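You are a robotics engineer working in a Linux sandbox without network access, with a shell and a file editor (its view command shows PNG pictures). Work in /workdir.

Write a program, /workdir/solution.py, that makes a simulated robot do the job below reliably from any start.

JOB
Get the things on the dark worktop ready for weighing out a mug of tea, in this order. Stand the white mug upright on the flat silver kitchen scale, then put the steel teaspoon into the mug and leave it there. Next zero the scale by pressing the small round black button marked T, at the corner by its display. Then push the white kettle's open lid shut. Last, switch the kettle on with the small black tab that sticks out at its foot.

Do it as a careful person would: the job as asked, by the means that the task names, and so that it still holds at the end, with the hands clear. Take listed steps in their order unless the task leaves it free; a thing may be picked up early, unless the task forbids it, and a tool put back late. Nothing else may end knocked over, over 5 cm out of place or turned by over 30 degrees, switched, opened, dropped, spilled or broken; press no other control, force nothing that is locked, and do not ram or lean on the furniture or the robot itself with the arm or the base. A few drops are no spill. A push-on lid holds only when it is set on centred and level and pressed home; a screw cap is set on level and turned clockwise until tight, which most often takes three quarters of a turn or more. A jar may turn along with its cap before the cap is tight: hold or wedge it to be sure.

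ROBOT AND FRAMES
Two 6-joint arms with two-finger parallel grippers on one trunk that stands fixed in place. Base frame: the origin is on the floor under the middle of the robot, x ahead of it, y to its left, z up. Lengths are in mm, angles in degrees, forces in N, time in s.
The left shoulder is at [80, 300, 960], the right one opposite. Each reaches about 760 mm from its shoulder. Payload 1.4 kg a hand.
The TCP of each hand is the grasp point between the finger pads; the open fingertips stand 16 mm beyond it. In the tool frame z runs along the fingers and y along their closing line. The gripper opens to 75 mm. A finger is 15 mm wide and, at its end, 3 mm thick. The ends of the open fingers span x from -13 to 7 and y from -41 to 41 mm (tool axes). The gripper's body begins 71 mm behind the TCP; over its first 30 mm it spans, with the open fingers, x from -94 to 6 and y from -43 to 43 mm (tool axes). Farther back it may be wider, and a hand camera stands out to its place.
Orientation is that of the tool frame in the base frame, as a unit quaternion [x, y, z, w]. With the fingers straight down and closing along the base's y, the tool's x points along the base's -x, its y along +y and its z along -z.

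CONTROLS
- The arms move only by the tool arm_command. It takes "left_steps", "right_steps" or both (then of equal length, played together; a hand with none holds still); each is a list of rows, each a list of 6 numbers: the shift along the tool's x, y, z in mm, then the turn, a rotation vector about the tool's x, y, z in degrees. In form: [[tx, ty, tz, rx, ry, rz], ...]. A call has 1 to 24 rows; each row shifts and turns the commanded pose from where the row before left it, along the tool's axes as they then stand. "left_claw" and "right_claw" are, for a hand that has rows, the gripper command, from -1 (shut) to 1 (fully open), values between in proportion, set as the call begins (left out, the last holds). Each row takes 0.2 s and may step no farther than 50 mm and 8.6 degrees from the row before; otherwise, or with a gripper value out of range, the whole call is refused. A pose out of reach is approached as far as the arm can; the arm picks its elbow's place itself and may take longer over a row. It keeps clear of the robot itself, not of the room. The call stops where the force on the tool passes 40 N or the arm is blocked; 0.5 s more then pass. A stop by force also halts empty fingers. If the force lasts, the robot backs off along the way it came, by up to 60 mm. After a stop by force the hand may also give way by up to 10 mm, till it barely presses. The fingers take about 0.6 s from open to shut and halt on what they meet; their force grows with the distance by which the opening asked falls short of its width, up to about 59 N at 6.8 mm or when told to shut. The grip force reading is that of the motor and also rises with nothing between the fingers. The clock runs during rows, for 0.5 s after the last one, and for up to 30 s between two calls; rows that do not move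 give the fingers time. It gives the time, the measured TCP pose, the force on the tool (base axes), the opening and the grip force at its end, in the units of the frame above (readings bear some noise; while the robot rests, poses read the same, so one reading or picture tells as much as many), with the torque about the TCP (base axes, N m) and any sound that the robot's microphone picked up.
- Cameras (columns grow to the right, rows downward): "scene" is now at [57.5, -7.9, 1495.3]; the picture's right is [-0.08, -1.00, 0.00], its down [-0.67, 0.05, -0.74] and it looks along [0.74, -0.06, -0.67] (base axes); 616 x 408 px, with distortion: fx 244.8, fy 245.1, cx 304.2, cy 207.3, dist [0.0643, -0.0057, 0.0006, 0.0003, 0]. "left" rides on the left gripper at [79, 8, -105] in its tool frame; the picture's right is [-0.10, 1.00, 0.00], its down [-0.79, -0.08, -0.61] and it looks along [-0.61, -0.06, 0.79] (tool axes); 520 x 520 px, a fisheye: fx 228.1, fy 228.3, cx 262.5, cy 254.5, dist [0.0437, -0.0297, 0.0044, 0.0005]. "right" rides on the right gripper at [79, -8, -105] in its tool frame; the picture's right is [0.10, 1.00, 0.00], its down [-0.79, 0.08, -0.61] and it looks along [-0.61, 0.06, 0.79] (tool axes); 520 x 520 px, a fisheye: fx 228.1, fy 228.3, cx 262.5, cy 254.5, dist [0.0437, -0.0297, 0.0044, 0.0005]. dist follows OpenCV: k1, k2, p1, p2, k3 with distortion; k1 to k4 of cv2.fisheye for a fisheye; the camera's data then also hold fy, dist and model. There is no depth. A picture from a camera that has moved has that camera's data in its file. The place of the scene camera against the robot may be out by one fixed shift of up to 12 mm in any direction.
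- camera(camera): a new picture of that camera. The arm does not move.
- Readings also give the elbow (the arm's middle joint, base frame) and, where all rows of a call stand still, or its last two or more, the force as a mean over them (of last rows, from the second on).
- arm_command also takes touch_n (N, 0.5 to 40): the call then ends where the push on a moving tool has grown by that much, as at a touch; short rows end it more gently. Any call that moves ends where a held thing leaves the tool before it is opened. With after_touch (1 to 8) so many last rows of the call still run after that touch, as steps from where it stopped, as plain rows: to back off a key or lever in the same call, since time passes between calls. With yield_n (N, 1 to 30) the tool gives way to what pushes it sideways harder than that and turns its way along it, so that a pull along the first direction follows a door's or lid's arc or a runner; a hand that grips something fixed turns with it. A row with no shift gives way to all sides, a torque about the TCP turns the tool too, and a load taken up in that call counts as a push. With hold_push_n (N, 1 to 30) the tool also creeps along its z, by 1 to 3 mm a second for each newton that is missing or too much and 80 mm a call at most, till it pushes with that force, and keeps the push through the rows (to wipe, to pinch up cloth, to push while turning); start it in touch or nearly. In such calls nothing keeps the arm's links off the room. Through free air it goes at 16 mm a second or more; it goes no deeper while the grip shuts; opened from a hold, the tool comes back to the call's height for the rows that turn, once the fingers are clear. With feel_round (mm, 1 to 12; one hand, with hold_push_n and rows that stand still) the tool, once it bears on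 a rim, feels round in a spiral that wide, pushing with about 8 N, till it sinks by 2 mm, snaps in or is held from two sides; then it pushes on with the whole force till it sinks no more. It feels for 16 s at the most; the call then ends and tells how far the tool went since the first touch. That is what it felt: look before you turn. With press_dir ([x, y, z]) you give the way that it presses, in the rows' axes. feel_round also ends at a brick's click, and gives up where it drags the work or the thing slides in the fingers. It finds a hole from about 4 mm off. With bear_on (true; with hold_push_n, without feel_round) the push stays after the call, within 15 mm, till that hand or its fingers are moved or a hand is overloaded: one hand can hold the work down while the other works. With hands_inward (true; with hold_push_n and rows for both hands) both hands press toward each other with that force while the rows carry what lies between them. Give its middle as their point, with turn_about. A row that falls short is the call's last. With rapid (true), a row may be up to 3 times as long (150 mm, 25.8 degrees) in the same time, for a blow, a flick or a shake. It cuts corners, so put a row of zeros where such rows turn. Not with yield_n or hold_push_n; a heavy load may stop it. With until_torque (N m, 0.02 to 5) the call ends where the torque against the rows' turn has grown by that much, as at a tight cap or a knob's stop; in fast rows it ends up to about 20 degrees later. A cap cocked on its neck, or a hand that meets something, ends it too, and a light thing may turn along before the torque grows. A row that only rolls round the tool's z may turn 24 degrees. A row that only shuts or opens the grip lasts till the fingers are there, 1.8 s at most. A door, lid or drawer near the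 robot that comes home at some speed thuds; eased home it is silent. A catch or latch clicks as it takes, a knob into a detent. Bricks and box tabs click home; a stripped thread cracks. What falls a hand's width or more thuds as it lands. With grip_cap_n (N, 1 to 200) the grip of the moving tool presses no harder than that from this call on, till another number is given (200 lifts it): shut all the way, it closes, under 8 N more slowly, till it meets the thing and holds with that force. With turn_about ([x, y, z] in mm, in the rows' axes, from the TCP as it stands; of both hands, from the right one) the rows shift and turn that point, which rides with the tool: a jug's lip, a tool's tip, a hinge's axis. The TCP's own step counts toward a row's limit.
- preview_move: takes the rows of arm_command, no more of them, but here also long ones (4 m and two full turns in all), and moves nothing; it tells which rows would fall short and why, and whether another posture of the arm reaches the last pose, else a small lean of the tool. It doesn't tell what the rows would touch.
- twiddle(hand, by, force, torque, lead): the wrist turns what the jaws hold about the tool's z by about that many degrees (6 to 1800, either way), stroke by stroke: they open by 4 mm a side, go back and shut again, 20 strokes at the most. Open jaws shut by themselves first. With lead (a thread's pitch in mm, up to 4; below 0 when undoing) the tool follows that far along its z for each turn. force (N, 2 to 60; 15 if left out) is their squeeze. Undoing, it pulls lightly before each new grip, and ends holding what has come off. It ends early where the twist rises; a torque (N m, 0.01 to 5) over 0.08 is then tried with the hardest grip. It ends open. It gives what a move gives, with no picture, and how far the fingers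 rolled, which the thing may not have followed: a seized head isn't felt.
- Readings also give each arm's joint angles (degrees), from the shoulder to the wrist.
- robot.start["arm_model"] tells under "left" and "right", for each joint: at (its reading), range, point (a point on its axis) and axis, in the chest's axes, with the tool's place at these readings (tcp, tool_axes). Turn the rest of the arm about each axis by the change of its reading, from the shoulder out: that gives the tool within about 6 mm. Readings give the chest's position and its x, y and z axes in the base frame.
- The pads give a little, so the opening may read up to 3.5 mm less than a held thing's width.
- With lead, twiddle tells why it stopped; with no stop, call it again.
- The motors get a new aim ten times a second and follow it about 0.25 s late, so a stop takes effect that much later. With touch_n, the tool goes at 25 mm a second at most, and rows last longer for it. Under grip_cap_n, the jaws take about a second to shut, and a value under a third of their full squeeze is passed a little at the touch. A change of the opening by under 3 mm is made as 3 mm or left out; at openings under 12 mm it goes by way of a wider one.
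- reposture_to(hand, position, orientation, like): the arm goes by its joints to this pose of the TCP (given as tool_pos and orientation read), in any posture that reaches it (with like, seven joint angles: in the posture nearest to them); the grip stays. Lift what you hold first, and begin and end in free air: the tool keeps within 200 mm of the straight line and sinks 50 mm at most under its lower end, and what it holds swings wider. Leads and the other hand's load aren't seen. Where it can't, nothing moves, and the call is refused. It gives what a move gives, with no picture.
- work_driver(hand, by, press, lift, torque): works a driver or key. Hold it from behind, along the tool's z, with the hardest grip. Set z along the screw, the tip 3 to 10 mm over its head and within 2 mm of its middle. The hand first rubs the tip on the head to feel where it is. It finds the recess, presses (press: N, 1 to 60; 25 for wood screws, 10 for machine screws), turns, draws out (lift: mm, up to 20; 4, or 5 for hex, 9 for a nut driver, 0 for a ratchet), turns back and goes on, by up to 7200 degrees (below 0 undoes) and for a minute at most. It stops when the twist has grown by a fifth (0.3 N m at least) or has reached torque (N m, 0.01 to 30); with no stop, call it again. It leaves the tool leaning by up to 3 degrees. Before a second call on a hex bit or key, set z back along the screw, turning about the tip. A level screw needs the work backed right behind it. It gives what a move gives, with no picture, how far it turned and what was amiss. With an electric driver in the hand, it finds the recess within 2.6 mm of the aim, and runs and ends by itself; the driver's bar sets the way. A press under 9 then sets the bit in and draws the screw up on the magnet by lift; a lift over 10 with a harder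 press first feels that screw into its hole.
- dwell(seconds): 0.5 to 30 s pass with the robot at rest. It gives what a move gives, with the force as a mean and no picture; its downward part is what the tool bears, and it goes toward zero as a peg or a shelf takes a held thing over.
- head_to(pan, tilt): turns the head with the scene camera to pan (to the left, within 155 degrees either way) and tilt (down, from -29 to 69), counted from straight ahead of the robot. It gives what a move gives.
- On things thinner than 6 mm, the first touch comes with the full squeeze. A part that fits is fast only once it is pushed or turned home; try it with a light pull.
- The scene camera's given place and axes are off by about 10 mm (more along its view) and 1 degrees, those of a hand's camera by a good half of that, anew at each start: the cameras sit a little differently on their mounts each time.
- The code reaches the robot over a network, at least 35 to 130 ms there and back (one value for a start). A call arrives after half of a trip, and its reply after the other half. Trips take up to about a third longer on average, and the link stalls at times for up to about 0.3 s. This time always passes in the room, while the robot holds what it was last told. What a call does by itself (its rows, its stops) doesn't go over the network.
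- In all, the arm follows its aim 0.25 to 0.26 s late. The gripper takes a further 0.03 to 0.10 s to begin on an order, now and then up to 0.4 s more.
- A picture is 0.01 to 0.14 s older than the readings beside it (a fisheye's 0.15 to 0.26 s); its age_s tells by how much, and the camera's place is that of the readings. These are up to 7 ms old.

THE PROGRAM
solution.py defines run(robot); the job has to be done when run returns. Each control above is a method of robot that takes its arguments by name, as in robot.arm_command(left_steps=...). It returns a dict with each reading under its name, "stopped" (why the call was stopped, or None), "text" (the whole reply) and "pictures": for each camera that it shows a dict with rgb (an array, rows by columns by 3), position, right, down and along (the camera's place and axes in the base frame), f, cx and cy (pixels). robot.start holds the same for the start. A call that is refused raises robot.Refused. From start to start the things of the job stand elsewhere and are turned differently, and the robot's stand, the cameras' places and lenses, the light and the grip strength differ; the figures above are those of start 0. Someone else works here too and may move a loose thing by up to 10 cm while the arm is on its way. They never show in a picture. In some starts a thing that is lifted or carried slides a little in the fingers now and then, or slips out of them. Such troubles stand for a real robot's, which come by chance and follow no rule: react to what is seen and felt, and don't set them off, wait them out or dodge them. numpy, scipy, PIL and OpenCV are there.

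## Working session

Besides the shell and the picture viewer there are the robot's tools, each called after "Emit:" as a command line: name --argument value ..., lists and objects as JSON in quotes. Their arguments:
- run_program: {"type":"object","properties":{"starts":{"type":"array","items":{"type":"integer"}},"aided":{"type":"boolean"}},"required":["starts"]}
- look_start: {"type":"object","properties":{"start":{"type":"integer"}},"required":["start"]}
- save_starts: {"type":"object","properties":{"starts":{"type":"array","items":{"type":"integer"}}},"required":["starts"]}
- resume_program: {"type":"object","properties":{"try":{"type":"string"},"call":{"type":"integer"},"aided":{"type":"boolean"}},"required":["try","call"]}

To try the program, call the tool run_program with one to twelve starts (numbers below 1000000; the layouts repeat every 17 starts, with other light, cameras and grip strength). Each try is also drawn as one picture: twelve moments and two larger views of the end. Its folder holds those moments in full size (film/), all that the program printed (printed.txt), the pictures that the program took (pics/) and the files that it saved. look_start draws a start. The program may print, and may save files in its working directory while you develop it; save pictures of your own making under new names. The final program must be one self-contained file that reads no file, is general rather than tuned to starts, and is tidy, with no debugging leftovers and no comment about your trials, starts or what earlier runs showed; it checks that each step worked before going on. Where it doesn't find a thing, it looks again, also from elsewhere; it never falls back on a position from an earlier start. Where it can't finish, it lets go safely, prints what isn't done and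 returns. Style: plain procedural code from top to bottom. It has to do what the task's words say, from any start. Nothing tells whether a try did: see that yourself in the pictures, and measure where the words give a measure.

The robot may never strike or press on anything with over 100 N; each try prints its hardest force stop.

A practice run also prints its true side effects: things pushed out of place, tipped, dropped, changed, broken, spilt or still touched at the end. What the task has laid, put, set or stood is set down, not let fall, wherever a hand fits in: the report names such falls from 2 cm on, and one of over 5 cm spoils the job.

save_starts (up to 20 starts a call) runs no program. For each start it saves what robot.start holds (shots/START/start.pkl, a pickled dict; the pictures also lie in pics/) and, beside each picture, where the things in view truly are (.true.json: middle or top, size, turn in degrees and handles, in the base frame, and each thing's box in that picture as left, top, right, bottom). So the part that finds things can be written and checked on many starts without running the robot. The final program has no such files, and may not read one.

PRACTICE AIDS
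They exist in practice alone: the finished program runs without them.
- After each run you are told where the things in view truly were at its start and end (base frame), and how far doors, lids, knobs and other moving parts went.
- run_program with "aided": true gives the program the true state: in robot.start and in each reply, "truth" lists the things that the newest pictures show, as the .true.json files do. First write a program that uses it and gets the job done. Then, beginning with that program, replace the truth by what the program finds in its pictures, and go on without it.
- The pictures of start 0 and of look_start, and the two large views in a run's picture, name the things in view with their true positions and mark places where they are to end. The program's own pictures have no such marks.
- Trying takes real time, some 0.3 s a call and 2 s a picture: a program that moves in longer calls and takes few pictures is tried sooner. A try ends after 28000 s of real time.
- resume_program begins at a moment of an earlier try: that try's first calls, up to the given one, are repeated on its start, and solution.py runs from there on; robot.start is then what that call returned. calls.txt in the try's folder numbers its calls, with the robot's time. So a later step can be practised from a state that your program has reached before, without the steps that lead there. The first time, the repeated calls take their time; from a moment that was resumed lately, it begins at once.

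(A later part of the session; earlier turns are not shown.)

View /workdir/v/a.png

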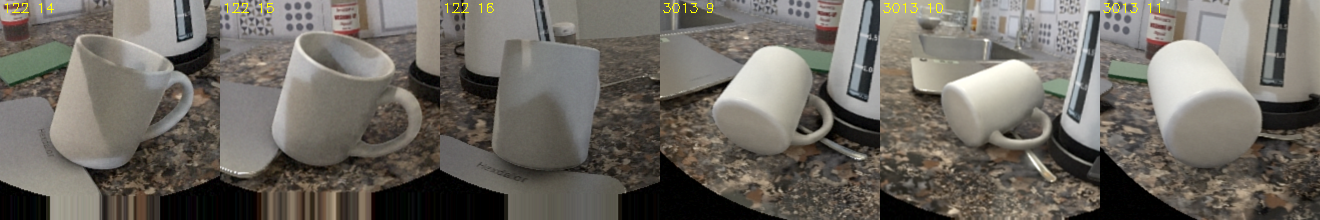

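```bash
cd /workdir && wc -l dev/p[1-6].py && cat dev/build.sh && cat dev/p1.py dev/p2.py
```

```text
  190 dev/p1.py
  230 dev/p2.py
  313 dev/p3.py
  228 dev/p4.py
  156 dev/p5.py
  323 dev/p6.py
 1440 total
cd /workdir; if [ "$1" = final ]; then cat dev/p[1-9].py > solution.py; else cat dev/p[1-9].py dev/debug.py > solution.py; fi; python3 -m py_compile solution.py && wc -l solution.py
"""Gets a mug, a teaspoon, a kitchen scale and a kettle ready for weighing out tea.

The hand cameras survey the worktop, whose speckle ties all pictures into one map and shows
where each hand truly is. Every step looks again from close by, acts, and checks its result.
Poses are 4x4 matrices in the base frame; lengths are in mm and angles in degrees.
"""

from types import SimpleNamespace

import cv2
import numpy as np
from scipy.optimize import least_squares
from scipy.spatial import ConvexHull
from scipy.spatial.distance import cdist
from scipy.spatial.transform import Rotation

X, Y, UP = np.eye(3)
SIDE = {"left": 1, "right": -1}
WORKTOP = np.array([[350.0, -640.0], [880.0, 420.0]])  # the corners of the area that is searched

# The robot.
FULL_OPENING = 75.0
FINGERTIP = np.array([7.0, 0.0, 16.0])  # in the tool frame
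JOINT_LOW = np.array([-100, -80, 39.5, -85, -82, -114])
JOINT_HIGH = np.array([100, 110, 160, 85, 82, 114])
WRIST_STOPS = np.array([86.5, 86.5, 116.5])
JOINT_STIFFNESS = np.array([80.0, 80, 80, 10, 10, 10])  # N m a radian

# The things, each in its own frame: x points to the mug's and the kettle's handle and to the spoon's bowl.
MUG_RADIUS, MUG_HEIGHT, MUG_FLOOR, MUG_WALL = 39.0, 95.0, 7.0, 4.0
MUG_SHAPE = ((37.0, 5.0), (39.5, 95.5))  # radius and height at both ends of the white body
MUG_HANDLE = np.array([[49, 82], [55, 81.5], [61, 79], [67, 72], [71, 63],  # radius and height along its middle
                       [71.5, 54], [69, 45.5], [64.5, 37], [59.5, 30.5], [53, 24]])
KETTLE_SHAPE = ((78.5, 32.0), (70.0, 125.0))
HINGE, TAB_YAW, GAUGE_YAW = np.array([62.0, 0, 215]), -60.0, -102.5
SCALE_HALF, SCALE_HEIGHT = np.array([85.0, 110.0]), 18.0
PAN, BUTTON, DISPLAY = np.array([[0.0, 18, 0], [55, -86, 3], [-2, -86, 0]])
SPOON_TIP = np.array([70.0, 0.0, 7.0])


class Stuck(Exception):
    """A step cannot be finished."""


# ---------------------------------------------------------------- geometry

def unit(v):
    return v / np.linalg.norm(v, axis=-1, keepdims=True)


def heading(degrees):
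    a = np.radians(degrees)
    return np.stack([np.cos(a), np.sin(a), 0 * a], -1)


def bearing(v):
    return np.degrees(np.arctan2(v[..., 1], v[..., 0]))


def wrap(degrees):
    return (degrees + 180) % 360 - 180


def shift(offset):
    offset = np.asarray(offset, float)
    pose = np.zeros(offset.shape[:-1] + (4, 4)) + np.eye(4)
    pose[..., :3, 3] = offset
    return pose


def turn(axis, degrees):
    """Turn about one of the axes X, Y and UP."""
    a, k = np.radians(degrees), axis.argmax()
    i, j = (k + 1) % 3, (k + 2) % 3
    pose = np.zeros(np.shape(a) + (4, 4)) + np.eye(4)
    pose[..., i, i] = pose[..., j, j] = np.cos(a)
    pose[..., j, i], pose[..., i, j] = np.sin(a), -np.sin(a)
    return pose


def frame(position, axes):
    pose = shift(position)
    pose[..., :3, :3] = axes
    return pose


def origin(pose):
    return pose[..., :3, 3]


def invert(pose):
    return np.linalg.inv(pose)


def apply(pose, points):
    moved = np.atleast_2d(points) @ pose[..., :3, :3].swapaxes(-1, -2) + pose[..., None, :3, 3]
    return moved[..., 0, :] if np.ndim(points) == 1 else moved


def nudge(pose, change):
    """Shift a pose by change[:3] and turn it about its own origin by change[3:], both in base axes."""
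    axes = Rotation.from_rotvec(change[..., 3:], degrees=True).as_matrix() @ pose[..., :3, :3]
    return frame(origin(pose) + change[..., :3], axes)


def gap(a, b):
    """The nudge that takes pose a to pose b."""
    twist = Rotation.from_matrix(b[..., :3, :3] @ a[..., :3, :3].swapaxes(-1, -2))
    return np.concatenate([origin(b) - origin(a), twist.as_rotvec(degrees=True)], -1)


def combinations(*choices):
    """Every combination of the choices, as one array for each of them."""
    return [column.ravel().astype(float) for column in np.meshgrid(*choices, indexing="ij")]


def grid(low, high, step, z):
    x, y = np.meshgrid(np.arange(low[0], high[0], step), np.arange(low[1], high[1], step), indexing="ij")
    return np.dstack([x, y, np.full(x.shape, float(z))])


def around(point, radius, step):
    """Points on a level square about a point, as a list."""
    return point + grid([-radius] * 2, [radius + step / 2] * 2, step, 0).reshape(-1, 3)


def pointing(yaw, tilt):
    """Fingers leaning from straight down by tilt toward yaw, and closing on a level line."""
    return turn(UP, yaw) @ turn(Y, 180 - np.asarray(tilt))


# ---------------------------------------------------------------- the arms

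def shoulder(hand):
    return np.array([60.0, 300.0 * SIDE[hand], 960.0])


def pose_of(hand, joints):
    """The tool's pose at these joint angles."""
    j = np.moveaxis(joints, -1, 0)
    return (shift(shoulder(hand)) @ turn(UP, j[0]) @ shift(20 * X) @ turn(Y, j[1]) @ shift(264 * UP)
            @ turn(Y, j[2] - 13.76) @ shift(252.2 * UP) @ turn(Y, j[3] + 13.76) @ shift(74 * UP)
            @ turn(X, -j[4]) @ turn(UP, j[5]) @ shift([44.1, 0, 166.3]))


def joints_of(hand, pose):
    """The joint angles, with the elbow up, that give the tool this pose."""
    x, z = pose[..., :3, 0], pose[..., :3, 2]
    wrist = origin(pose) - 166.3 * z - 44.1 * x - shoulder(hand)
    azimuth = bearing(wrist)
    out, across = heading(azimuth), heading(azimuth + 90)
    pitch = np.arctan2((z * out).sum(-1), z[..., 2]) % (2 * np.pi)
    swing_axis = out * np.cos(pitch)[..., None] - UP * np.sin(pitch)[..., None]
    swing = np.arcsin(np.clip((z * across).sum(-1), -1, 1))
    roll = np.arctan2((np.cross(swing_axis, x) * z).sum(-1), (swing_axis * x).sum(-1))
    far, high = (wrist * out).sum(-1) - 74 * np.sin(pitch) - 20, wrist[..., 2] - 74 * np.cos(pitch)
    bend = np.arccos(np.clip((far ** 2 + high ** 2 - 264 ** 2 - 252.2 ** 2) / (2 * 264 * 252.2), -1, 1))
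    lift = np.arctan2(far, high) - np.arctan2(252.2 * np.sin(bend), 264 + 252.2 * np.cos(bend))
    elbow = bend + np.radians(13.76)
    return np.degrees(np.stack([np.radians(azimuth), lift, elbow, pitch - lift - elbow, swing, roll], -1))


def read_pose(job, hand):
    return frame(job.reply[hand + "_tool_pos"], Rotation.from_quat(job.reply[hand + "_orientation"]).as_matrix())


def true_pose(job, hand):
    """The readings, corrected by the joints' offsets and by what the last picture showed."""
    return nudge(pose_of(hand, joints_of(hand, read_pose(job, hand)) + job.bias[hand]), job.drift[hand])


def as_read(job, hand, pose):
    """What the readings would be with the hand truly at this pose."""
    return pose_of(hand, joints_of(hand, nudge(pose, -job.drift[hand])) - job.bias[hand])


def braced(hand, poses, point, force):
    """The aims at which the soft joints keep these poses while a point of the tool exerts a force."""
    joints = joints_of(hand, poses)
    levers = apply(pose_of(hand, joints[..., None, :] + np.eye(6)), point) - apply(poses, point)[..., None, :]
    torques = levers @ force / np.radians(1000)
    return pose_of(hand, joints + np.degrees(torques / JOINT_STIFFNESS))


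def opening(job, hand):
    return job.reply[hand + "_width"]


def holding(job, hand):
    return 0.5 < opening(job, hand) < 18


# ---------------------------------------------------------------- pictures and the map

def blur(image, sigma):
    return cv2.GaussianBlur(image, (0, 0), sigma)


def project(view, points, place=None):
    """The columns and rows at which points show in a view."""
    place = view["place"] if place is None else place
    c = (points - origin(place)) @ place[:3, :3]
    r, k = np.hypot(c[..., 0], c[..., 1]) + 1e-9, view["dist"]
    if view["model"] == "fisheye":
        a = np.arctan2(r, c[..., 2])
        q = np.minimum(a, 1.3) ** 2
        a = a * (1 + q * (k[0] + q * (k[1] + q * (k[2] + q * k[3]))))
        x, y = c[..., 0] * a / r, c[..., 1] * a / r
    else:
        z = np.maximum(c[..., 2], r / 2)
        x, y = c[..., 0] / z, c[..., 1] / z
        q = x * x + y * y
        g = 1 + q * (k[0] + q * (k[1] + q * k[4]))
        x, y = (x * g + 2 * k[2] * x * y + k[3] * (q + 2 * x * x), y * g + 2 * k[3] * x * y + k[2] * (q + 2 * y * y))
    return np.stack([view["f"] * x + view["cx"], view["fy"] * y + view["cy"]], -1)


def pixels(image, at, outside=0.0):
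    flat = np.float32(at).reshape(-1, at.shape[-2], 2)
    parts = [cv2.remap(image, flat[i:i + 30000], None, cv2.INTER_LINEAR, borderValue=(outside,) * 4)
             for i in range(0, len(flat), 30000)]
    return np.concatenate(parts).reshape(at.shape[:-1] + image.shape[2:])


def shade(view, points, layer="log"):
    """Log brightness (or another layer) at points in space; NaN where the picture doesn't show them."""
    return pixels(view[layer], project(view, points), np.nan)


def sharpness(view, points):
    """The weight of a view for spots on the worktop, which falls as its pixels there grow coarse."""
    to = points - origin(view["place"])
    far = np.linalg.norm(to, axis=-1)
    return np.minimum(1.5 * view["f"] / far * np.sqrt(np.abs(to[..., 2]) / far), 1.3) ** 4


def sharpest(views, point):
    return sorted(views, key=lambda view: -sharpness(view, point))[:3]


def grain(image):
    """The direction of the edge at each pixel, as a doubled angle, less that of its neighbourhood."""
    g = np.nan_to_num(cv2.Sobel(image, cv2.CV_32F, 1, 0) + 1j * cv2.Sobel(image, cv2.CV_32F, 0, 1))
    g = g * g / (np.abs(g) ** 2 + 0.3)
    g = np.float32(np.dstack([g.real, g.imag]))
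    return blur(g, 0.5) - blur(g, 9)


def new_view(picture, hand, tool, width):
    """A picture with its camera's place, and with the hand's own parts blanked out."""
    axes = np.column_stack([picture["right"], picture["down"], picture["along"]])
    place = frame(picture["position"], Rotation.from_matrix(axes).as_matrix())
    view = dict(picture, hand=hand, place=place, given=place)
    rgb = np.float32(picture["rgb"])
    blank = np.zeros(rgb.shape[:2], np.float32)
    if hand:
        view["joints"], view["mount"] = joints_of(hand, tool), invert(tool) @ place
        rows, columns = np.indices(blank.shape)
        blank[np.hypot(columns - blank.shape[1] / 2, rows - blank.shape[0] / 2) > 0.485 * len(blank)] = 1
        w = width / 2
        part = np.array([[12, w - 7, 24], [12, w + 10, 22], [12, w + 39, -62], [12, 76, -62], [12, 76, -90],
                         [12, 55, -140], [12, 0, -140], [12, 0, -50], [-40, max(w - 12, 0), -50]])
        for sign in (1, -1):
            cv2.fillPoly(blank, [np.int32(project(view, part * [1, sign, 1], view["mount"]))], 1)
    blank[blank > 0] = np.nan
    view["grey"] = rgb.mean(2)
    view["log"] = blur(np.log(view["grey"] + 4), 0.6) + blank
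    view["blue"] = blur(np.log((rgb[..., 2] + 6) / (rgb[..., 0] + 6)), 1.0) + blank
    view["grain"] = grain(view["log"]) + blank[..., None]
    return view


def camera_mount(views):
    """Where the camera truly sits on the hand, from the outline of the open fingers."""
    brightest = blur(np.log(np.max([view["grey"] for view in views], 0) + 4), 0.6)
    z, end = np.linspace(14, -24, 16), np.linspace(37.5, 39.5, 6)
    outer = np.column_stack([0 * z + 7, np.interp(z, [-48, -11, 16], [60, 44.5, 40]), z])
    inner = np.column_stack([np.interp(z, [-35, 0, 16], [-38.5, -16, -4]), 0 * z + 37.5, z])
    points = np.vstack([outer, inner, np.column_stack([0 * end + 7, end, 0 * end + 15.7])])
    outward = np.repeat([Y, -Y, 1.5 * UP], [16, 16, 6], 0)
    points, outward = (np.vstack([part, part * [1, -1, 1]]) for part in (points, outward))
    view, offset = views[0], np.zeros(3)
    for count, step, reach in ((12, 2.0, 2.0), (5, 0.8, 1.2), (5, 0.25, 1.0)):
        offsets = offset + step * np.column_stack(combinations(*[np.arange(-count, count + 1)] * 3))
        outside, inside = (pixels(brightest, project(view, points + side * outward - offsets[:, None], view["mount"]))
                           for side in (reach, -reach))
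        offset = offsets[np.minimum(outside - inside, 1).mean(1).argmax()]
    return shift(offset) @ view["mount"]


def find_features(view, top):
    """Speckles of the worktop, found in the picture as it would look from straight above."""
    eye = origin(view["place"])
    step, half = (1.5, 450) if view["hand"] else (2.0, 600)
    points = grid((330, eye[1] - half), (880, eye[1] + half), step, top)
    image = shade(view, points)
    valid = np.isfinite(image) & (np.linalg.norm(points - eye, axis=2) < max(3.3 * (eye[2] - top), 300))
    image = np.nan_to_num(image, nan=np.nanmedian(view["log"]))
    image = np.uint8(np.clip(128 + 130 * (image - blur(image, 25 / step)), 0, 255))
    sift = cv2.SIFT_create(2500, contrastThreshold=0.02)
    spots = {k.pt: k for k in sift.detect(image, cv2.erode(np.uint8(valid), np.ones((9, 9))))}
    spots = [cv2.KeyPoint(*k.pt, k.size, 0, k.response, k.octave) for k in spots.values() if 3 < k.size * step < 25]
    spots, view["looks"] = sift.compute(image, spots)
    cells = np.array([(k.pt[1] - 0.25, k.pt[0] - 0.25, 0) for k in spots]).reshape(-1, 3)
    view["rays"] = unit(points[0, 0] + step * cells - eye) @ view["place"][:3, :3]


def on_plane(place, rays, z):
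    along = rays @ place[:3, :3].T
    return origin(place) + along * (z - place[2, 3]) / np.minimum(along[:, 2:], -0.02)


def shared_rays(a, b, top):
    """The rays along which two views see the same speckles, or None."""
    if min(len(a["rays"]), len(b["rays"])) < 20:
        return None
    pa, pb = (on_plane(view["place"], view["rays"], top)[:, :2] for view in (a, b))
    alike = cv2.BFMatcher().knnMatch(a["looks"], b["looks"], 2, mask=np.uint8(cdist(pa, pb) < 150), compactResult=True)
    clear = [m[0] for m in alike if len(m) == 2 and m[0].distance < 0.8 * m[1].distance]
    pairs = np.array([(m.queryIdx, m.trainIdx) for m in clear])
    if len(pairs) < 20:
        return None
    homography, good = cv2.findHomography(pa[pairs[:, 0]], pb[pairs[:, 1]], cv2.RANSAC, 2.5)
    if homography is None or good.sum() < 16:
        return None
    pairs = pairs[good.ravel() > 0][::1 + good.sum() // 200]
    return a["rays"][pairs[:, 0]], b["rays"][pairs[:, 1]]


def mismatch(place_a, place_b, rays_a, rays_b, top):
    """By how many pixels, roughly, each pair of rays fails to meet on the worktop."""
    a, b = on_plane(place_a, rays_a, top), on_plane(place_b, rays_b, top)
    to_a, to_b = a - origin(place_a), b - origin(place_b)
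    far_a, far_b = (np.linalg.norm(to, axis=1, keepdims=True) for to in (to_a, to_b))
    sight = np.where(far_a > far_b, to_a / far_a, to_b / far_b)
    return (a - b - sight * ((a - b) * sight).sum(1, keepdims=True)) * 400 / np.hypot(far_a, far_b)


def build_map(job, views):
    """Fits the views' places, the worktop's height and the joints' offsets; outlines the worktop."""
    links = []
    for i, view in enumerate(views):
        find_features(view, job.top)
        links += [(i, j, rays) for j in range(i) if (rays := shared_rays(view, views[j], job.top))]
    if len(links) < len(views):
        return False
    places = np.array([view["place"] for view in views])
    members = {hand: [i for i, view in enumerate(views) if view["hand"] == hand] for hand in (*SIDE, None)}

    def unpack(x):
        return job.top + x[0], dict(zip(SIDE, x[1:13].reshape(2, 6))), nudge(places, x[13:].reshape(-1, 6))

    def errors(x):
        top, bias, fitted = unpack(x)
        out = [mismatch(fitted[i], fitted[j], *rays, top) for i, j, rays in links]
        out = [e / (1 + e * e) ** 0.25 for e in out]
        out += [gap(views[i]["given"], fitted[i]) / [10, 10, 10, 1, 1, 1] for i in members[None]]
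        for hand in SIDE:
            tools = pose_of(hand, np.array([views[i]["joints"] for i in members[hand]]) + bias[hand])
            out.append(gap(tools, fitted[members[hand]] @ invert(job.mount[hand])) / [2, 2, 2, 0.5, 0.5, 0.5])
            out.append(bias[hand] / [1, 1.5, 1.5, 4, 3, 3])
        return np.concatenate([e.ravel() for e in out])

    job.top, job.bias, fitted = unpack(least_squares(errors, np.zeros(13 + 6 * len(views)), max_nfev=30, ftol=1e-6).x)
    for view, place in zip(views, fitted):
        view["place"] = place
    bare = [on_plane(fitted[i], rays[0], job.top)[np.abs(mismatch(fitted[i], fitted[j], *rays, job.top)).max(1) < 1.5]
            for i, j, rays in links]
    job.keys, job.edges = views, ConvexHull(np.vstack(bare)[:, :2]).equations
    return True


def inland(job, points):
    """How far points lie inside the worktop's outline."""
    return -(points[..., :2] @ job.edges[:, :2].T + job.edges[:, 2]).max(-1)


def off_scale(job, points):
    """How far points lie outside the scale's outline."""
    return (np.abs(apply(invert(job.scale), points))[..., :2] - SCALE_HALF).max(-1)


def resting(job, points):
    """Points brought to the height of what lies under them: the scale or the worktop."""
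    return points * [1, 1, 0] + UP * (job.top + SCALE_HEIGHT * (off_scale(job, points) < 0))[..., None]


def locate(job, view):
    """Corrects a view's place by the speckles it shares with the map."""
    find_features(view, job.top)
    keys = sorted(job.keys, key=lambda key: np.linalg.norm(origin(key["place"]) - origin(view["place"])))[:4]
    links = [(key["place"], rays) for key in keys if (rays := shared_rays(view, key, job.top))]
    if sum(len(rays[0]) for _, rays in links) < 40:
        return False

    def errors(change):
        place = nudge(view["place"], change)
        return np.concatenate([mismatch(place, other, *rays, job.top).ravel() for other, rays in links]
                              + [change / [5, 5, 5, 1.5, 1.5, 1.5]])

    view["place"] = nudge(view["place"], least_squares(errors, np.zeros(6), loss="soft_l1").x)
    return True


def look(job, hand):
    """A picture from a hand (or, with None, the head) at rest, placed in the map if there is one."""
    job.reply = job.robot.dwell(seconds=0.6)
    picture = job.robot.camera(camera=hand or "scene")["pictures"][hand or "scene"]
    if not hand:
        view = new_view(picture, None, None, 0)
        if job.keys:
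            view["place"] = job.keys[0]["place"]
        return view
    view = new_view(picture, hand, read_pose(job, hand), opening(job, hand))
    if job.keys:
        view["place"] = true_pose(job, hand) @ job.mount[hand]
        if locate(job, view):
            seen = view["place"] @ invert(job.mount[hand])
            job.drift[hand] = gap(pose_of(hand, view["joints"] + job.bias[hand]), seen)
    return view
```

```bash
cd /workdir && cat dev/p3.py
```

```text
# ---------------------------------------------------------------- finding the things

def nearness(view, points):
    return np.minimum(1, 300 / np.linalg.norm(points - origin(view["place"]), axis=-1)) ** 2


def contrast(view, points, outward):
    """How much brighter it is inside an outline than outside, from -1 to 1; NaN where unseen."""
    return np.tanh((shade(view, points - outward) - shade(view, points + outward)) / 0.5)


def along_edge(view, points, ahead):
    """How well the picture's edges at points run toward the points ahead."""
    at = project(view, points)
    way = (project(view, ahead) - at) @ [1, 1j]
    way = -way * way / (np.abs(way) ** 2 + 1e-9)
    g = pixels(view["grain"], at, np.nan)
    return g[..., 0] * way.real + g[..., 1] * way.imag


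def round_score(views, feet, shape, reach, rim):
    """How well a white, round body with these (radius, height) ends, and maybe a rim, fits at each of the feet."""
    (r0, z0), (r1, z1) = shape
    side, arc = np.linspace(0.05, 0.95, 8), np.linspace(-0.85, 0.85, 10)
    level = np.r_[side, side, 0 * arc, [1] * 20 * rim][:, None]
    rise = np.r_[0 * side, 0 * side, -np.cos(arc * 1.5), np.tile(np.cos(arc * 1.5), 2 * rim)][:, None]
    total, weight = 0, 0
    for view in views:
        to = origin(view["place"]) - feet
        far = np.hypot(to[:, :1], to[:, 1:2])
        edge = np.degrees(np.arccos(r0 / np.maximum(far, r0)))
        body, rims = [edge + 0 * side, -edge + 0 * side, edge * arc], [180 + edge * arc, edge * arc]
        angles = bearing(to)[:, None] + np.hstack(body + rims * rim)
        radial = heading(angles)
        points = feet[:, None] + radial * (r0 + (r1 - r0) * level) + UP * (z0 + (z1 - z0) * level)
        fit = along_edge(view, points, points + np.where(rise == 0, UP, heading(angles + 90)))
        outward = unit(radial + UP * rise) * np.maximum(reach, far / 230)[..., None]
        fit[:, :36] += contrast(view, points[:, :36], outward[:, :36])
        total, weight = total + nearness(view, feet) * np.nan_to_num(fit).mean(1), weight + nearness(view, feet)
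    return total / weight


def find_round(views, feet, shape, rim):
    """The score and the foot of the best fit of a round body, refined from the three best of these feet."""
    found = []
    score = round_score(views, feet, shape, 5.0, rim)
    for _ in range(3):
        foot = feet[score.argmax()]
        score[np.linalg.norm(feet - foot, axis=1) < 30] = -1
        for step, reach in ((2.0, 3.0), (0.5, 1.5)):
            near = around(foot, 4 * step, step)
            foot = near[round_score(views, near, shape, reach, rim).argmax()]
        found.append((round_score(views, foot[None], shape, 3.0, rim)[0], foot))
    return max(found, key=lambda entry: entry[0])


def swung(view, foot, yaws, profile):
    """A bar with a (radius, height) profile, at each yaw about a foot: its points, its way, and the way across it."""
    points = foot + heading(yaws)[:, None] * profile[:, :1] + UP * profile[:, 1:]
    way = unit(np.gradient(points, axis=1))
    return points, way, unit(np.cross(way, points - origin(view["place"])))


def mug_handle(views, foot, before):
    """The handle's yaw; where no view shows it, one at which the mug would hide it, near to what it was before."""
    yaws = np.arange(0, 360, 3.0)
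    total = 0 * yaws if before is None else 0.4 * np.maximum(1 - np.abs(wrap(yaws - bearing(before[:3, 0]))) / 90, 0)
    for view in views:
        points, way, across = swung(view, foot, yaws, MUG_HANDLE)
        body = shade(view, foot + 25 * heading(yaws) + 40 * UP)
        if np.isfinite(body).any():
            half = across * np.hypot(4.5, 5.4 * (across * heading(yaws + 90)[:, None]).sum(-1, keepdims=True))
            edges = [along_edge(view, edge, edge + way) for edge in (points + half, points - half)]
            dark = np.clip((np.nanmedian(body) - shade(view, points) - 0.5) / 0.4, 0, 1)
            sight = points - foot + np.arange(10, 130, 12)[:, None, None, None] * unit(origin(view["place"]) - points)
            hidden = ((np.hypot(sight[..., 0], sight[..., 1]) < MUG_RADIUS) & (sight[..., 2] < MUG_HEIGHT)).any(0)
            score = np.nan_to_num(np.minimum(*edges) + np.mean(edges, 0) - 0.1 - 0.25 * dark)
            total = total + nearness(view, foot) * np.where(hidden, 0, score).mean(1)
    return yaws[np.argmax(total)]


def find_mug(job, views, low, high):
    feet = resting(job, grid(low, high, 6.0, 0).reshape(-1, 3))
    feet = feet[(inland(job, feet) > -40) & (np.linalg.norm((feet - origin(job.kettle))[:, :2], axis=1) > 115)]
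    score, foot = find_round(views, feet, MUG_SHAPE, 1)
    return shift(foot) @ turn(UP, mug_handle(views, foot, job.mug)) if score > 0.26 else None


def find_kettle(job, views, low, high):
    """The kettle's pose; its handle shows roughly, and its water gauge finely, how it is turned."""
    score, foot = find_round(views, grid(low, high, 7.0, job.top).reshape(-1, 3), KETTLE_SHAPE, 0)
    yaws, total = np.arange(0, 360, 0.5), 0
    upright = [[127, z] for z in range(175, 80, -15)]
    handle = np.array([[85, 196], [100, 196], [115, 190], *upright, [115, 62], [100, 58]])
    gauge = np.linspace([76, 60], [68, 150], 8)
    for view in views:
        points, _, across = swung(view, foot, yaws, handle)
        darker = (shade(view, points + 18 * across) + shade(view, points - 18 * across)) / 2 - shade(view, points)
        total = total + nearness(view, foot) * np.nan_to_num(np.tanh(darker / 0.7)).mean(1)
        facing = heading(yaws + GAUGE_YAW) @ unit(origin(view["place"]) - foot) > 0.4
        for side in (1, -1):
            points = swung(view, foot, yaws + GAUGE_YAW + 9.5 * side, gauge)[0]
            inward = -2.5 * side * heading(yaws + GAUGE_YAW + 90)[:, None]
            total = total + nearness(view, foot) * facing * np.nan_to_num(contrast(view, points, inward)).mean(1)
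    return shift(foot) @ turn(UP, yaws[np.argmax(total)]) if score > 0.45 else None


def find_button(views, guess, within):
    """The score and the middle of the best fit of the round black button."""
    ring, spots = heading(np.arange(0, 360, 15.0)), around(guess, within, 0.7)
    rims = spots[:, None] + 10 * ring - UP
    score = -np.mean([np.nan_to_num(contrast(view, rims, 2 * ring)).mean(1) for view in views], 0)
    return score.max(), spots[score >= score.max() - 0.02].mean(0)


def find_scale(job, views, low, high):
    """The pose of the scale's top: a plain bright oblong with a black button at one corner."""
    z, low, high = job.top + SCALE_HEIGHT, np.maximum(low - 130, WORKTOP[0]), np.minimum(high + 130, WORKTOP[1])
    points = grid(low, high, 4.0, z)
    layers = np.array([np.where(sharpness(view, points) > 0.002, shade(view, points), np.nan) for view in views])
    layers -= np.array([np.nanmedian(view["log"]) for view in views])[:, None, None]
    mean = np.float32(np.nansum(layers, 0) / np.maximum(np.isfinite(layers).sum(0), 1))
    plain = np.clip(mean / 0.4, -1, 1) - 2 * np.clip(np.sqrt(blur((mean - blur(mean, 1.5)) ** 2, 1)) / 0.08, 0, 1)
    cells, rough = grid((-168, -168), (169, 169), 4.0, 0), []
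    for yaw in range(0, 180, 5):
        out = (np.abs(apply(turn(UP, -yaw), cells))[..., :2] - SCALE_HALF).max(2)
        inside, ring = (out < -5) & (out > -40), (out > 5) & (out < 25)
        score = cv2.filter2D(plain, -1, np.float32(inside / inside.sum() - ring / ring.sum()))
        rough.append((score.max(), *points.reshape(-1, 3)[score.argmax(), :2], yaw))
    _, x, y, yaw = max(rough)
    return fit_scale(sharpest(views, np.array([x, y, z])), shift([x, y, z]) @ turn(UP, yaw))


def scale_score(views, poses, reach):
    """How well the scale's bright outline fits at each pose."""
    along = np.linspace(-0.8, 0.8, 16)[:, None]
    edge = np.vstack([along * way + sign * out for sign in (-1, 1) for way, out in ((X, Y), (Y, X))])
    points = apply(poses, edge * [*SCALE_HALF, 0])
    outward = reach * np.trunc(edge) @ poses[..., :3, :3].swapaxes(-1, -2)
    return np.mean([np.nan_to_num(contrast(view, points, outward)).mean(-1) for view in views], 0)


def fit_scale(views, pose):
    """Refines a rough pose of the scale, whose button tells which way round it stands."""
    for step in (4.0, 1.5, 0.5):
        x, y, yaw = combinations(*[np.arange(-3, 4) * step] * 3)
        poses = pose @ shift(np.column_stack([x, y, 0 * x])) @ turn(UP, yaw / 2)
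        pose = poses[scale_score(views, poses, 1 + step).argmax()]
    ends = [(*find_button(views, apply(end, BUTTON), 12), end) for end in pose @ turn(UP, np.array([0, 180]))]
    score, button, pose = max(ends, key=lambda end: end[0])
    return shift(button - apply(pose, BUTTON)) @ pose if min(score, scale_score(views, pose, 3.0)) > 0.25 else None


def spoon_shape(overturned=False):
    """The spoon as it lies, bowl toward +x: points on its middle line, and its half width at each."""
    along = [-68, -55, -40, -20, 0, 15, 24, 30, 38, 47, 58, 66]
    s = np.r_[np.linspace(-67, 21, 24), np.linspace(27, 66, 12)]
    height = np.interp(s, along, [2, 1.5, 3, 7.5, 11.5, 13.5, 12.5, 11, 9, 9.5, 10, 11])
    half = np.interp(s, along, [4, 4, 4, 3, 2.5, 2.5, 3.5, 10.5, 14, 14.5, 12, 6.5])
    return np.column_stack([s, 0 * s, 15.5 - 0.06 * s - height if overturned else height]), Y * half[:, None]


def spoon_score(views, poses, overturned):
    """The spoon shows by its outline, a handle brighter than the worktop, and a grey, glinting bowl."""
    middle, half = spoon_shape(overturned)
    total, weight = 0, 0.05
    for view in views:
        edges = [along_edge(view, apply(poses, edge), apply(poses, edge + 0.3 * np.gradient(edge, axis=0)))
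                 for edge in (middle + half, middle - half)]
        at = project(view, apply(poses, np.vstack([middle, middle + half + 5 * Y, middle - half - 5 * Y])))
        on, one, other = np.split(pixels(view["log"], at, np.nan), 3, 1)
        blue, blue_one, blue_other = np.split(pixels(view["blue"], at, np.nan), 3, 1)
        cues = np.array([*edges, np.tanh((on - np.maximum(one, other)) / 0.5),
                         np.tanh(np.abs(np.gradient(on, axis=1)) / 0.15),
                         np.tanh((2 * blue - blue_one - blue_other) / 0.4)])
        w = sharpness(view, origin(poses))[:, None] * np.isfinite(cues)
        total, weight = total + w * np.nan_to_num(cues), weight + w
    one, other, ridge, glint, grey = (total / weight).reshape(5, len(poses), 3, 12).mean(3)
    edges = (one + other) / 2
    weakest = np.sort(np.hstack([one, other]), 1)[:, :2].mean(1)
    return (edges[:, :2].mean(1) + edges[:, 2] + 0.55 * weakest
            + 0.3 * ridge[:, :2].mean(1) + 0.4 * glint[:, 2] + 0.25 * grey[:, 2])


def spoon_candidates(views, low, high, z, overturned):
    """Rough poses, best first, at which something like the spoon lies on a level at height z."""
    step, margin = 2.0, 36
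    middle, half = spoon_shape(overturned)
    layers = []
    for height in (2.5, 7.0, 11.5, 16.0):
        points = grid(low - margin * step, high + margin * step, step, z + height)
        total, weight = 0, 0.05
        for view in views:
            image = shade(view, points) + shade(view, points, "blue")
            w = np.float32(sharpness(view, points) * np.isfinite(image))[..., None]
            plain = np.nan_to_num(image, nan=np.nanmedian(view["log"]))
            ridge = np.tanh(2 * (blur(plain, 0.7) - blur(plain, 4)))
            total, weight = total + w * np.dstack([blur(grain(image), 0.7), ridge]), weight + w
        layers.append(total / weight)
    points = points[margin:-margin, margin:-margin] * [1, 1, 0] + z * UP
    spots = np.vstack([middle[:24], middle[24:] + 0.6 * half[24:], middle[24:] - 0.6 * half[24:]])
    best, best_yaw = np.full(points.shape[:2], -1.0), np.zeros(points.shape[:2])
    for yaw in np.arange(0, 360, 4.0):
        cues = [layer @ np.float32([np.cos(np.radians(2 * yaw)), -np.sin(np.radians(2 * yaw)), 1]) for layer in layers]
        sums = np.zeros((4,) + best.shape, np.float32)
        for n, (x, y, height) in enumerate(apply(turn(UP, yaw), spots)):
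            i, j, k = round(x / step) + margin, round(y / step) + margin, min(int(height / 4.6), 3)
            sums[n // 12] += (cues[k] if n < 24 else layers[k][..., 2])[i:i + best.shape[0], j:j + best.shape[1]]
        score = (sums[:2].min(0) + sums[:2].mean(0) + sums[2:].mean(0)) / 36
        best_yaw[score > best] = yaw
        best = np.maximum(best, score)
    peaks = best == cv2.dilate(best, np.ones((5, 5)))
    return (shift(points) @ turn(UP, best_yaw))[peaks][np.argsort(-best[peaks])]


def fit_spoon(views, pose, overturned, tipped=False):
    """The score and pose of the best fit near a pose; a spoon that may be tipped is also raised, rolled and pitched."""
    views, few, more = sharpest(views, origin(pose)), range(-1, 2), range(-2, 3)
    if tipped:
        changes = np.column_stack(combinations(*[few] * 6)) * [2, 1.2, 1.5, 10, 1.5, 1]
    else:
        changes = np.column_stack(combinations(more, more, 0, 0, 0, more)) * [3, 1.5, 0, 0, 0, 1.5]
    for size in (1, 1, 1, 0.5) if tipped else (1, 0.4):
        poses = pose @ shift(7 * UP) @ nudge(np.eye(4), size * changes) @ shift(-7 * UP)
        score = spoon_score(views, poses, overturned)
        pose = poses[score.argmax()]
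    return score.max(), pose


def spoon_matches(job, views, low, high):
    """Scores and level poses, best first, of the spots where the spoon may lie.

    It may lie either way up, on the worktop or across the scale's edge. That edge itself
    looks much like a handle, so a fit that runs along it counts for less.
    """
    middle, fits = spoon_shape()[0][::5], []
    for overturned, across in zip(*combinations((False, True), (False, True))):
        poses = spoon_candidates(views, low, high, job.top + across * SCALE_HEIGHT / 2, overturned)
        points = apply(poses, middle)
        least, most = off_scale(job, points).min(1), off_scale(job, points).max(1)
        possible = (least < 0) & (most > 0) & (most - least > 40) if across else least > 0
        possible &= (inland(job, points).min(1) > -30) & (clearance(job, points, ("spoon", "top", "scale")) > -12)
        level = [fit_spoon(views, pose, overturned) for pose in poses[possible][:15 if across else 40]]
        for _, pose in sorted(level, key=lambda fit: -fit[0])[:3]:
            score, pose = fit_spoon(views, pose, overturned, tipped=True)
            fits.append((score - 0.3 * (np.abs(off_scale(job, apply(pose, middle))) < 14).mean(), pose))
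    matches = []
    for score, pose in sorted(fits, key=lambda fit: -fit[0]):
        pose = shift(resting(job, apply(pose, [-25, 0, 7]))) @ turn(UP, bearing(pose[:3, 0])) @ shift(25 * X)
        if all(np.linalg.norm(origin(pose) - origin(other)) > 40 for _, other in matches):
            matches.append((score, pose))
    return matches or [(0, None)]


# ---------------------------------------------------------------- checking the results

def scale_has_moved(job, views):
    """Whether the scale's outline fits far better somewhere else than where it was."""
    offsets = around(0 * UP, 110, 5.0)
    score = scale_score(views, shift(offsets) @ job.scale, 5.0)
    return score.max() > 1.5 * score[np.linalg.norm(offsets, axis=1) < 12].max() + 0.05


def mug_is_on_pan(job):
    return job.mug is not None and np.linalg.norm(origin(job.mug) - apply(job.scale, PAN)) < 30


def spoon_is_in_mug(job, views):
    """Whether one thin rod, leaning on the rim, shows in the views both against the mug's inside and above it."""
    yaw, reach, lean, askew = combinations(np.arange(0, 360, 3), (26, 29, 32, 35), (0.15, 0.3, 0.45, 0.6),
                                           np.linspace(-0.3, 0.3, 5))
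    way = (UP + lean[:, None] * heading(yaw) + askew[:, None] * heading(yaw + 90))[:, None]
    rod = reach[:, None, None] * heading(yaw)[:, None] + way * np.linspace(-36, 36, 25)[:, None]
    points = origin(job.mug) + MUG_HEIGHT * UP + rod
    total, count = 0, 6
    for view in views:
        sight = origin(view["place"]) - points
        across = unit(np.cross(way, sight))
        inside = np.linalg.norm(rod - sight * rod[..., 2:] / sight[..., 2:], axis=-1) < MUG_RADIUS - MUG_WALL - 2
        on = np.array([shade(view, points + side * across) for side in (-1.5, 0, 1.5)])
        beside = np.array([shade(view, points + side * across) for side in (-6, 6)])
        ridge = np.tanh(np.maximum(beside.min(0) - on.min(0), on.max(0) - beside.max(0)) / 0.2)
        edges = [along_edge(view, points + side * across, points + side * across + way) for side in (2.5, -2.5)]
        parts = np.array([inside, ~inside & (rod[..., 2] > 0)])
        total = total + (parts * np.nan_to_num([ridge, np.minimum(*edges) + np.mean(edges, 0)])).sum(-1)
        count = count + parts.sum(-1)
    return (total / count).sum(0).max() > 0.48


def display_reads_zero(job, view):
    """Matches the display against a drawn '0 g'."""
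    ring, share = heading(np.arange(0, 360, 15.0)), np.linspace(0, 1, 8)[:, None]
    strokes = np.vstack([[-9.4, 2.4, 0] + ring * [4.3, 6.8, 0], [9.4, 1, 0] + ring * [4.3, 4.8, 0],
                         [13.6, 6, 0] - share * [0, 12, 0], [5, -8.5, 0] + share * [7, 0, 0]])
    cells = grid((-27, -10), (27.5, 10.5), 1.0, 0)
    ink = np.exp(-cdist(cells.reshape(-1, 3), strokes).min(1) ** 2 / 5).reshape(cells.shape[:2])
    seen = shade(view, apply(job.scale @ shift(DISPLAY), grid((-33, -15), (33.5, 15.5), 1.0, 0)))
    return cv2.matchTemplate(-np.nan_to_num(seen), np.float32(ink), cv2.TM_CCOEFF_NORMED).max() > 0.6


def lid_stands_open(job, view):
    """Whether the black lid shows anywhere over the kettle, darker by far than its body."""
    spots = np.array([[-r, y, 5] for r in (45, 60, 75, 90) for y in (-20, 0, 20)])
    points = apply(job.kettle @ shift(HINGE) @ turn(Y, np.arange(36, 97, 6.0)), spots)
    return (shade(view, points) < np.nanmedian(view["log"]) - 0.7).mean(1).max() > 0.6


def lamp_is_lit(job, view):
    """Whether the blue lamp shines at the kettle's switch."""
    blue = shade(view, apply(job.kettle, around(112 * heading(TAB_YAW) + 36 * UP, 22, 1.5)), "blue")
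    return (blue > np.nanmedian(view["blue"]) + 0.5).mean() > 0.03
```

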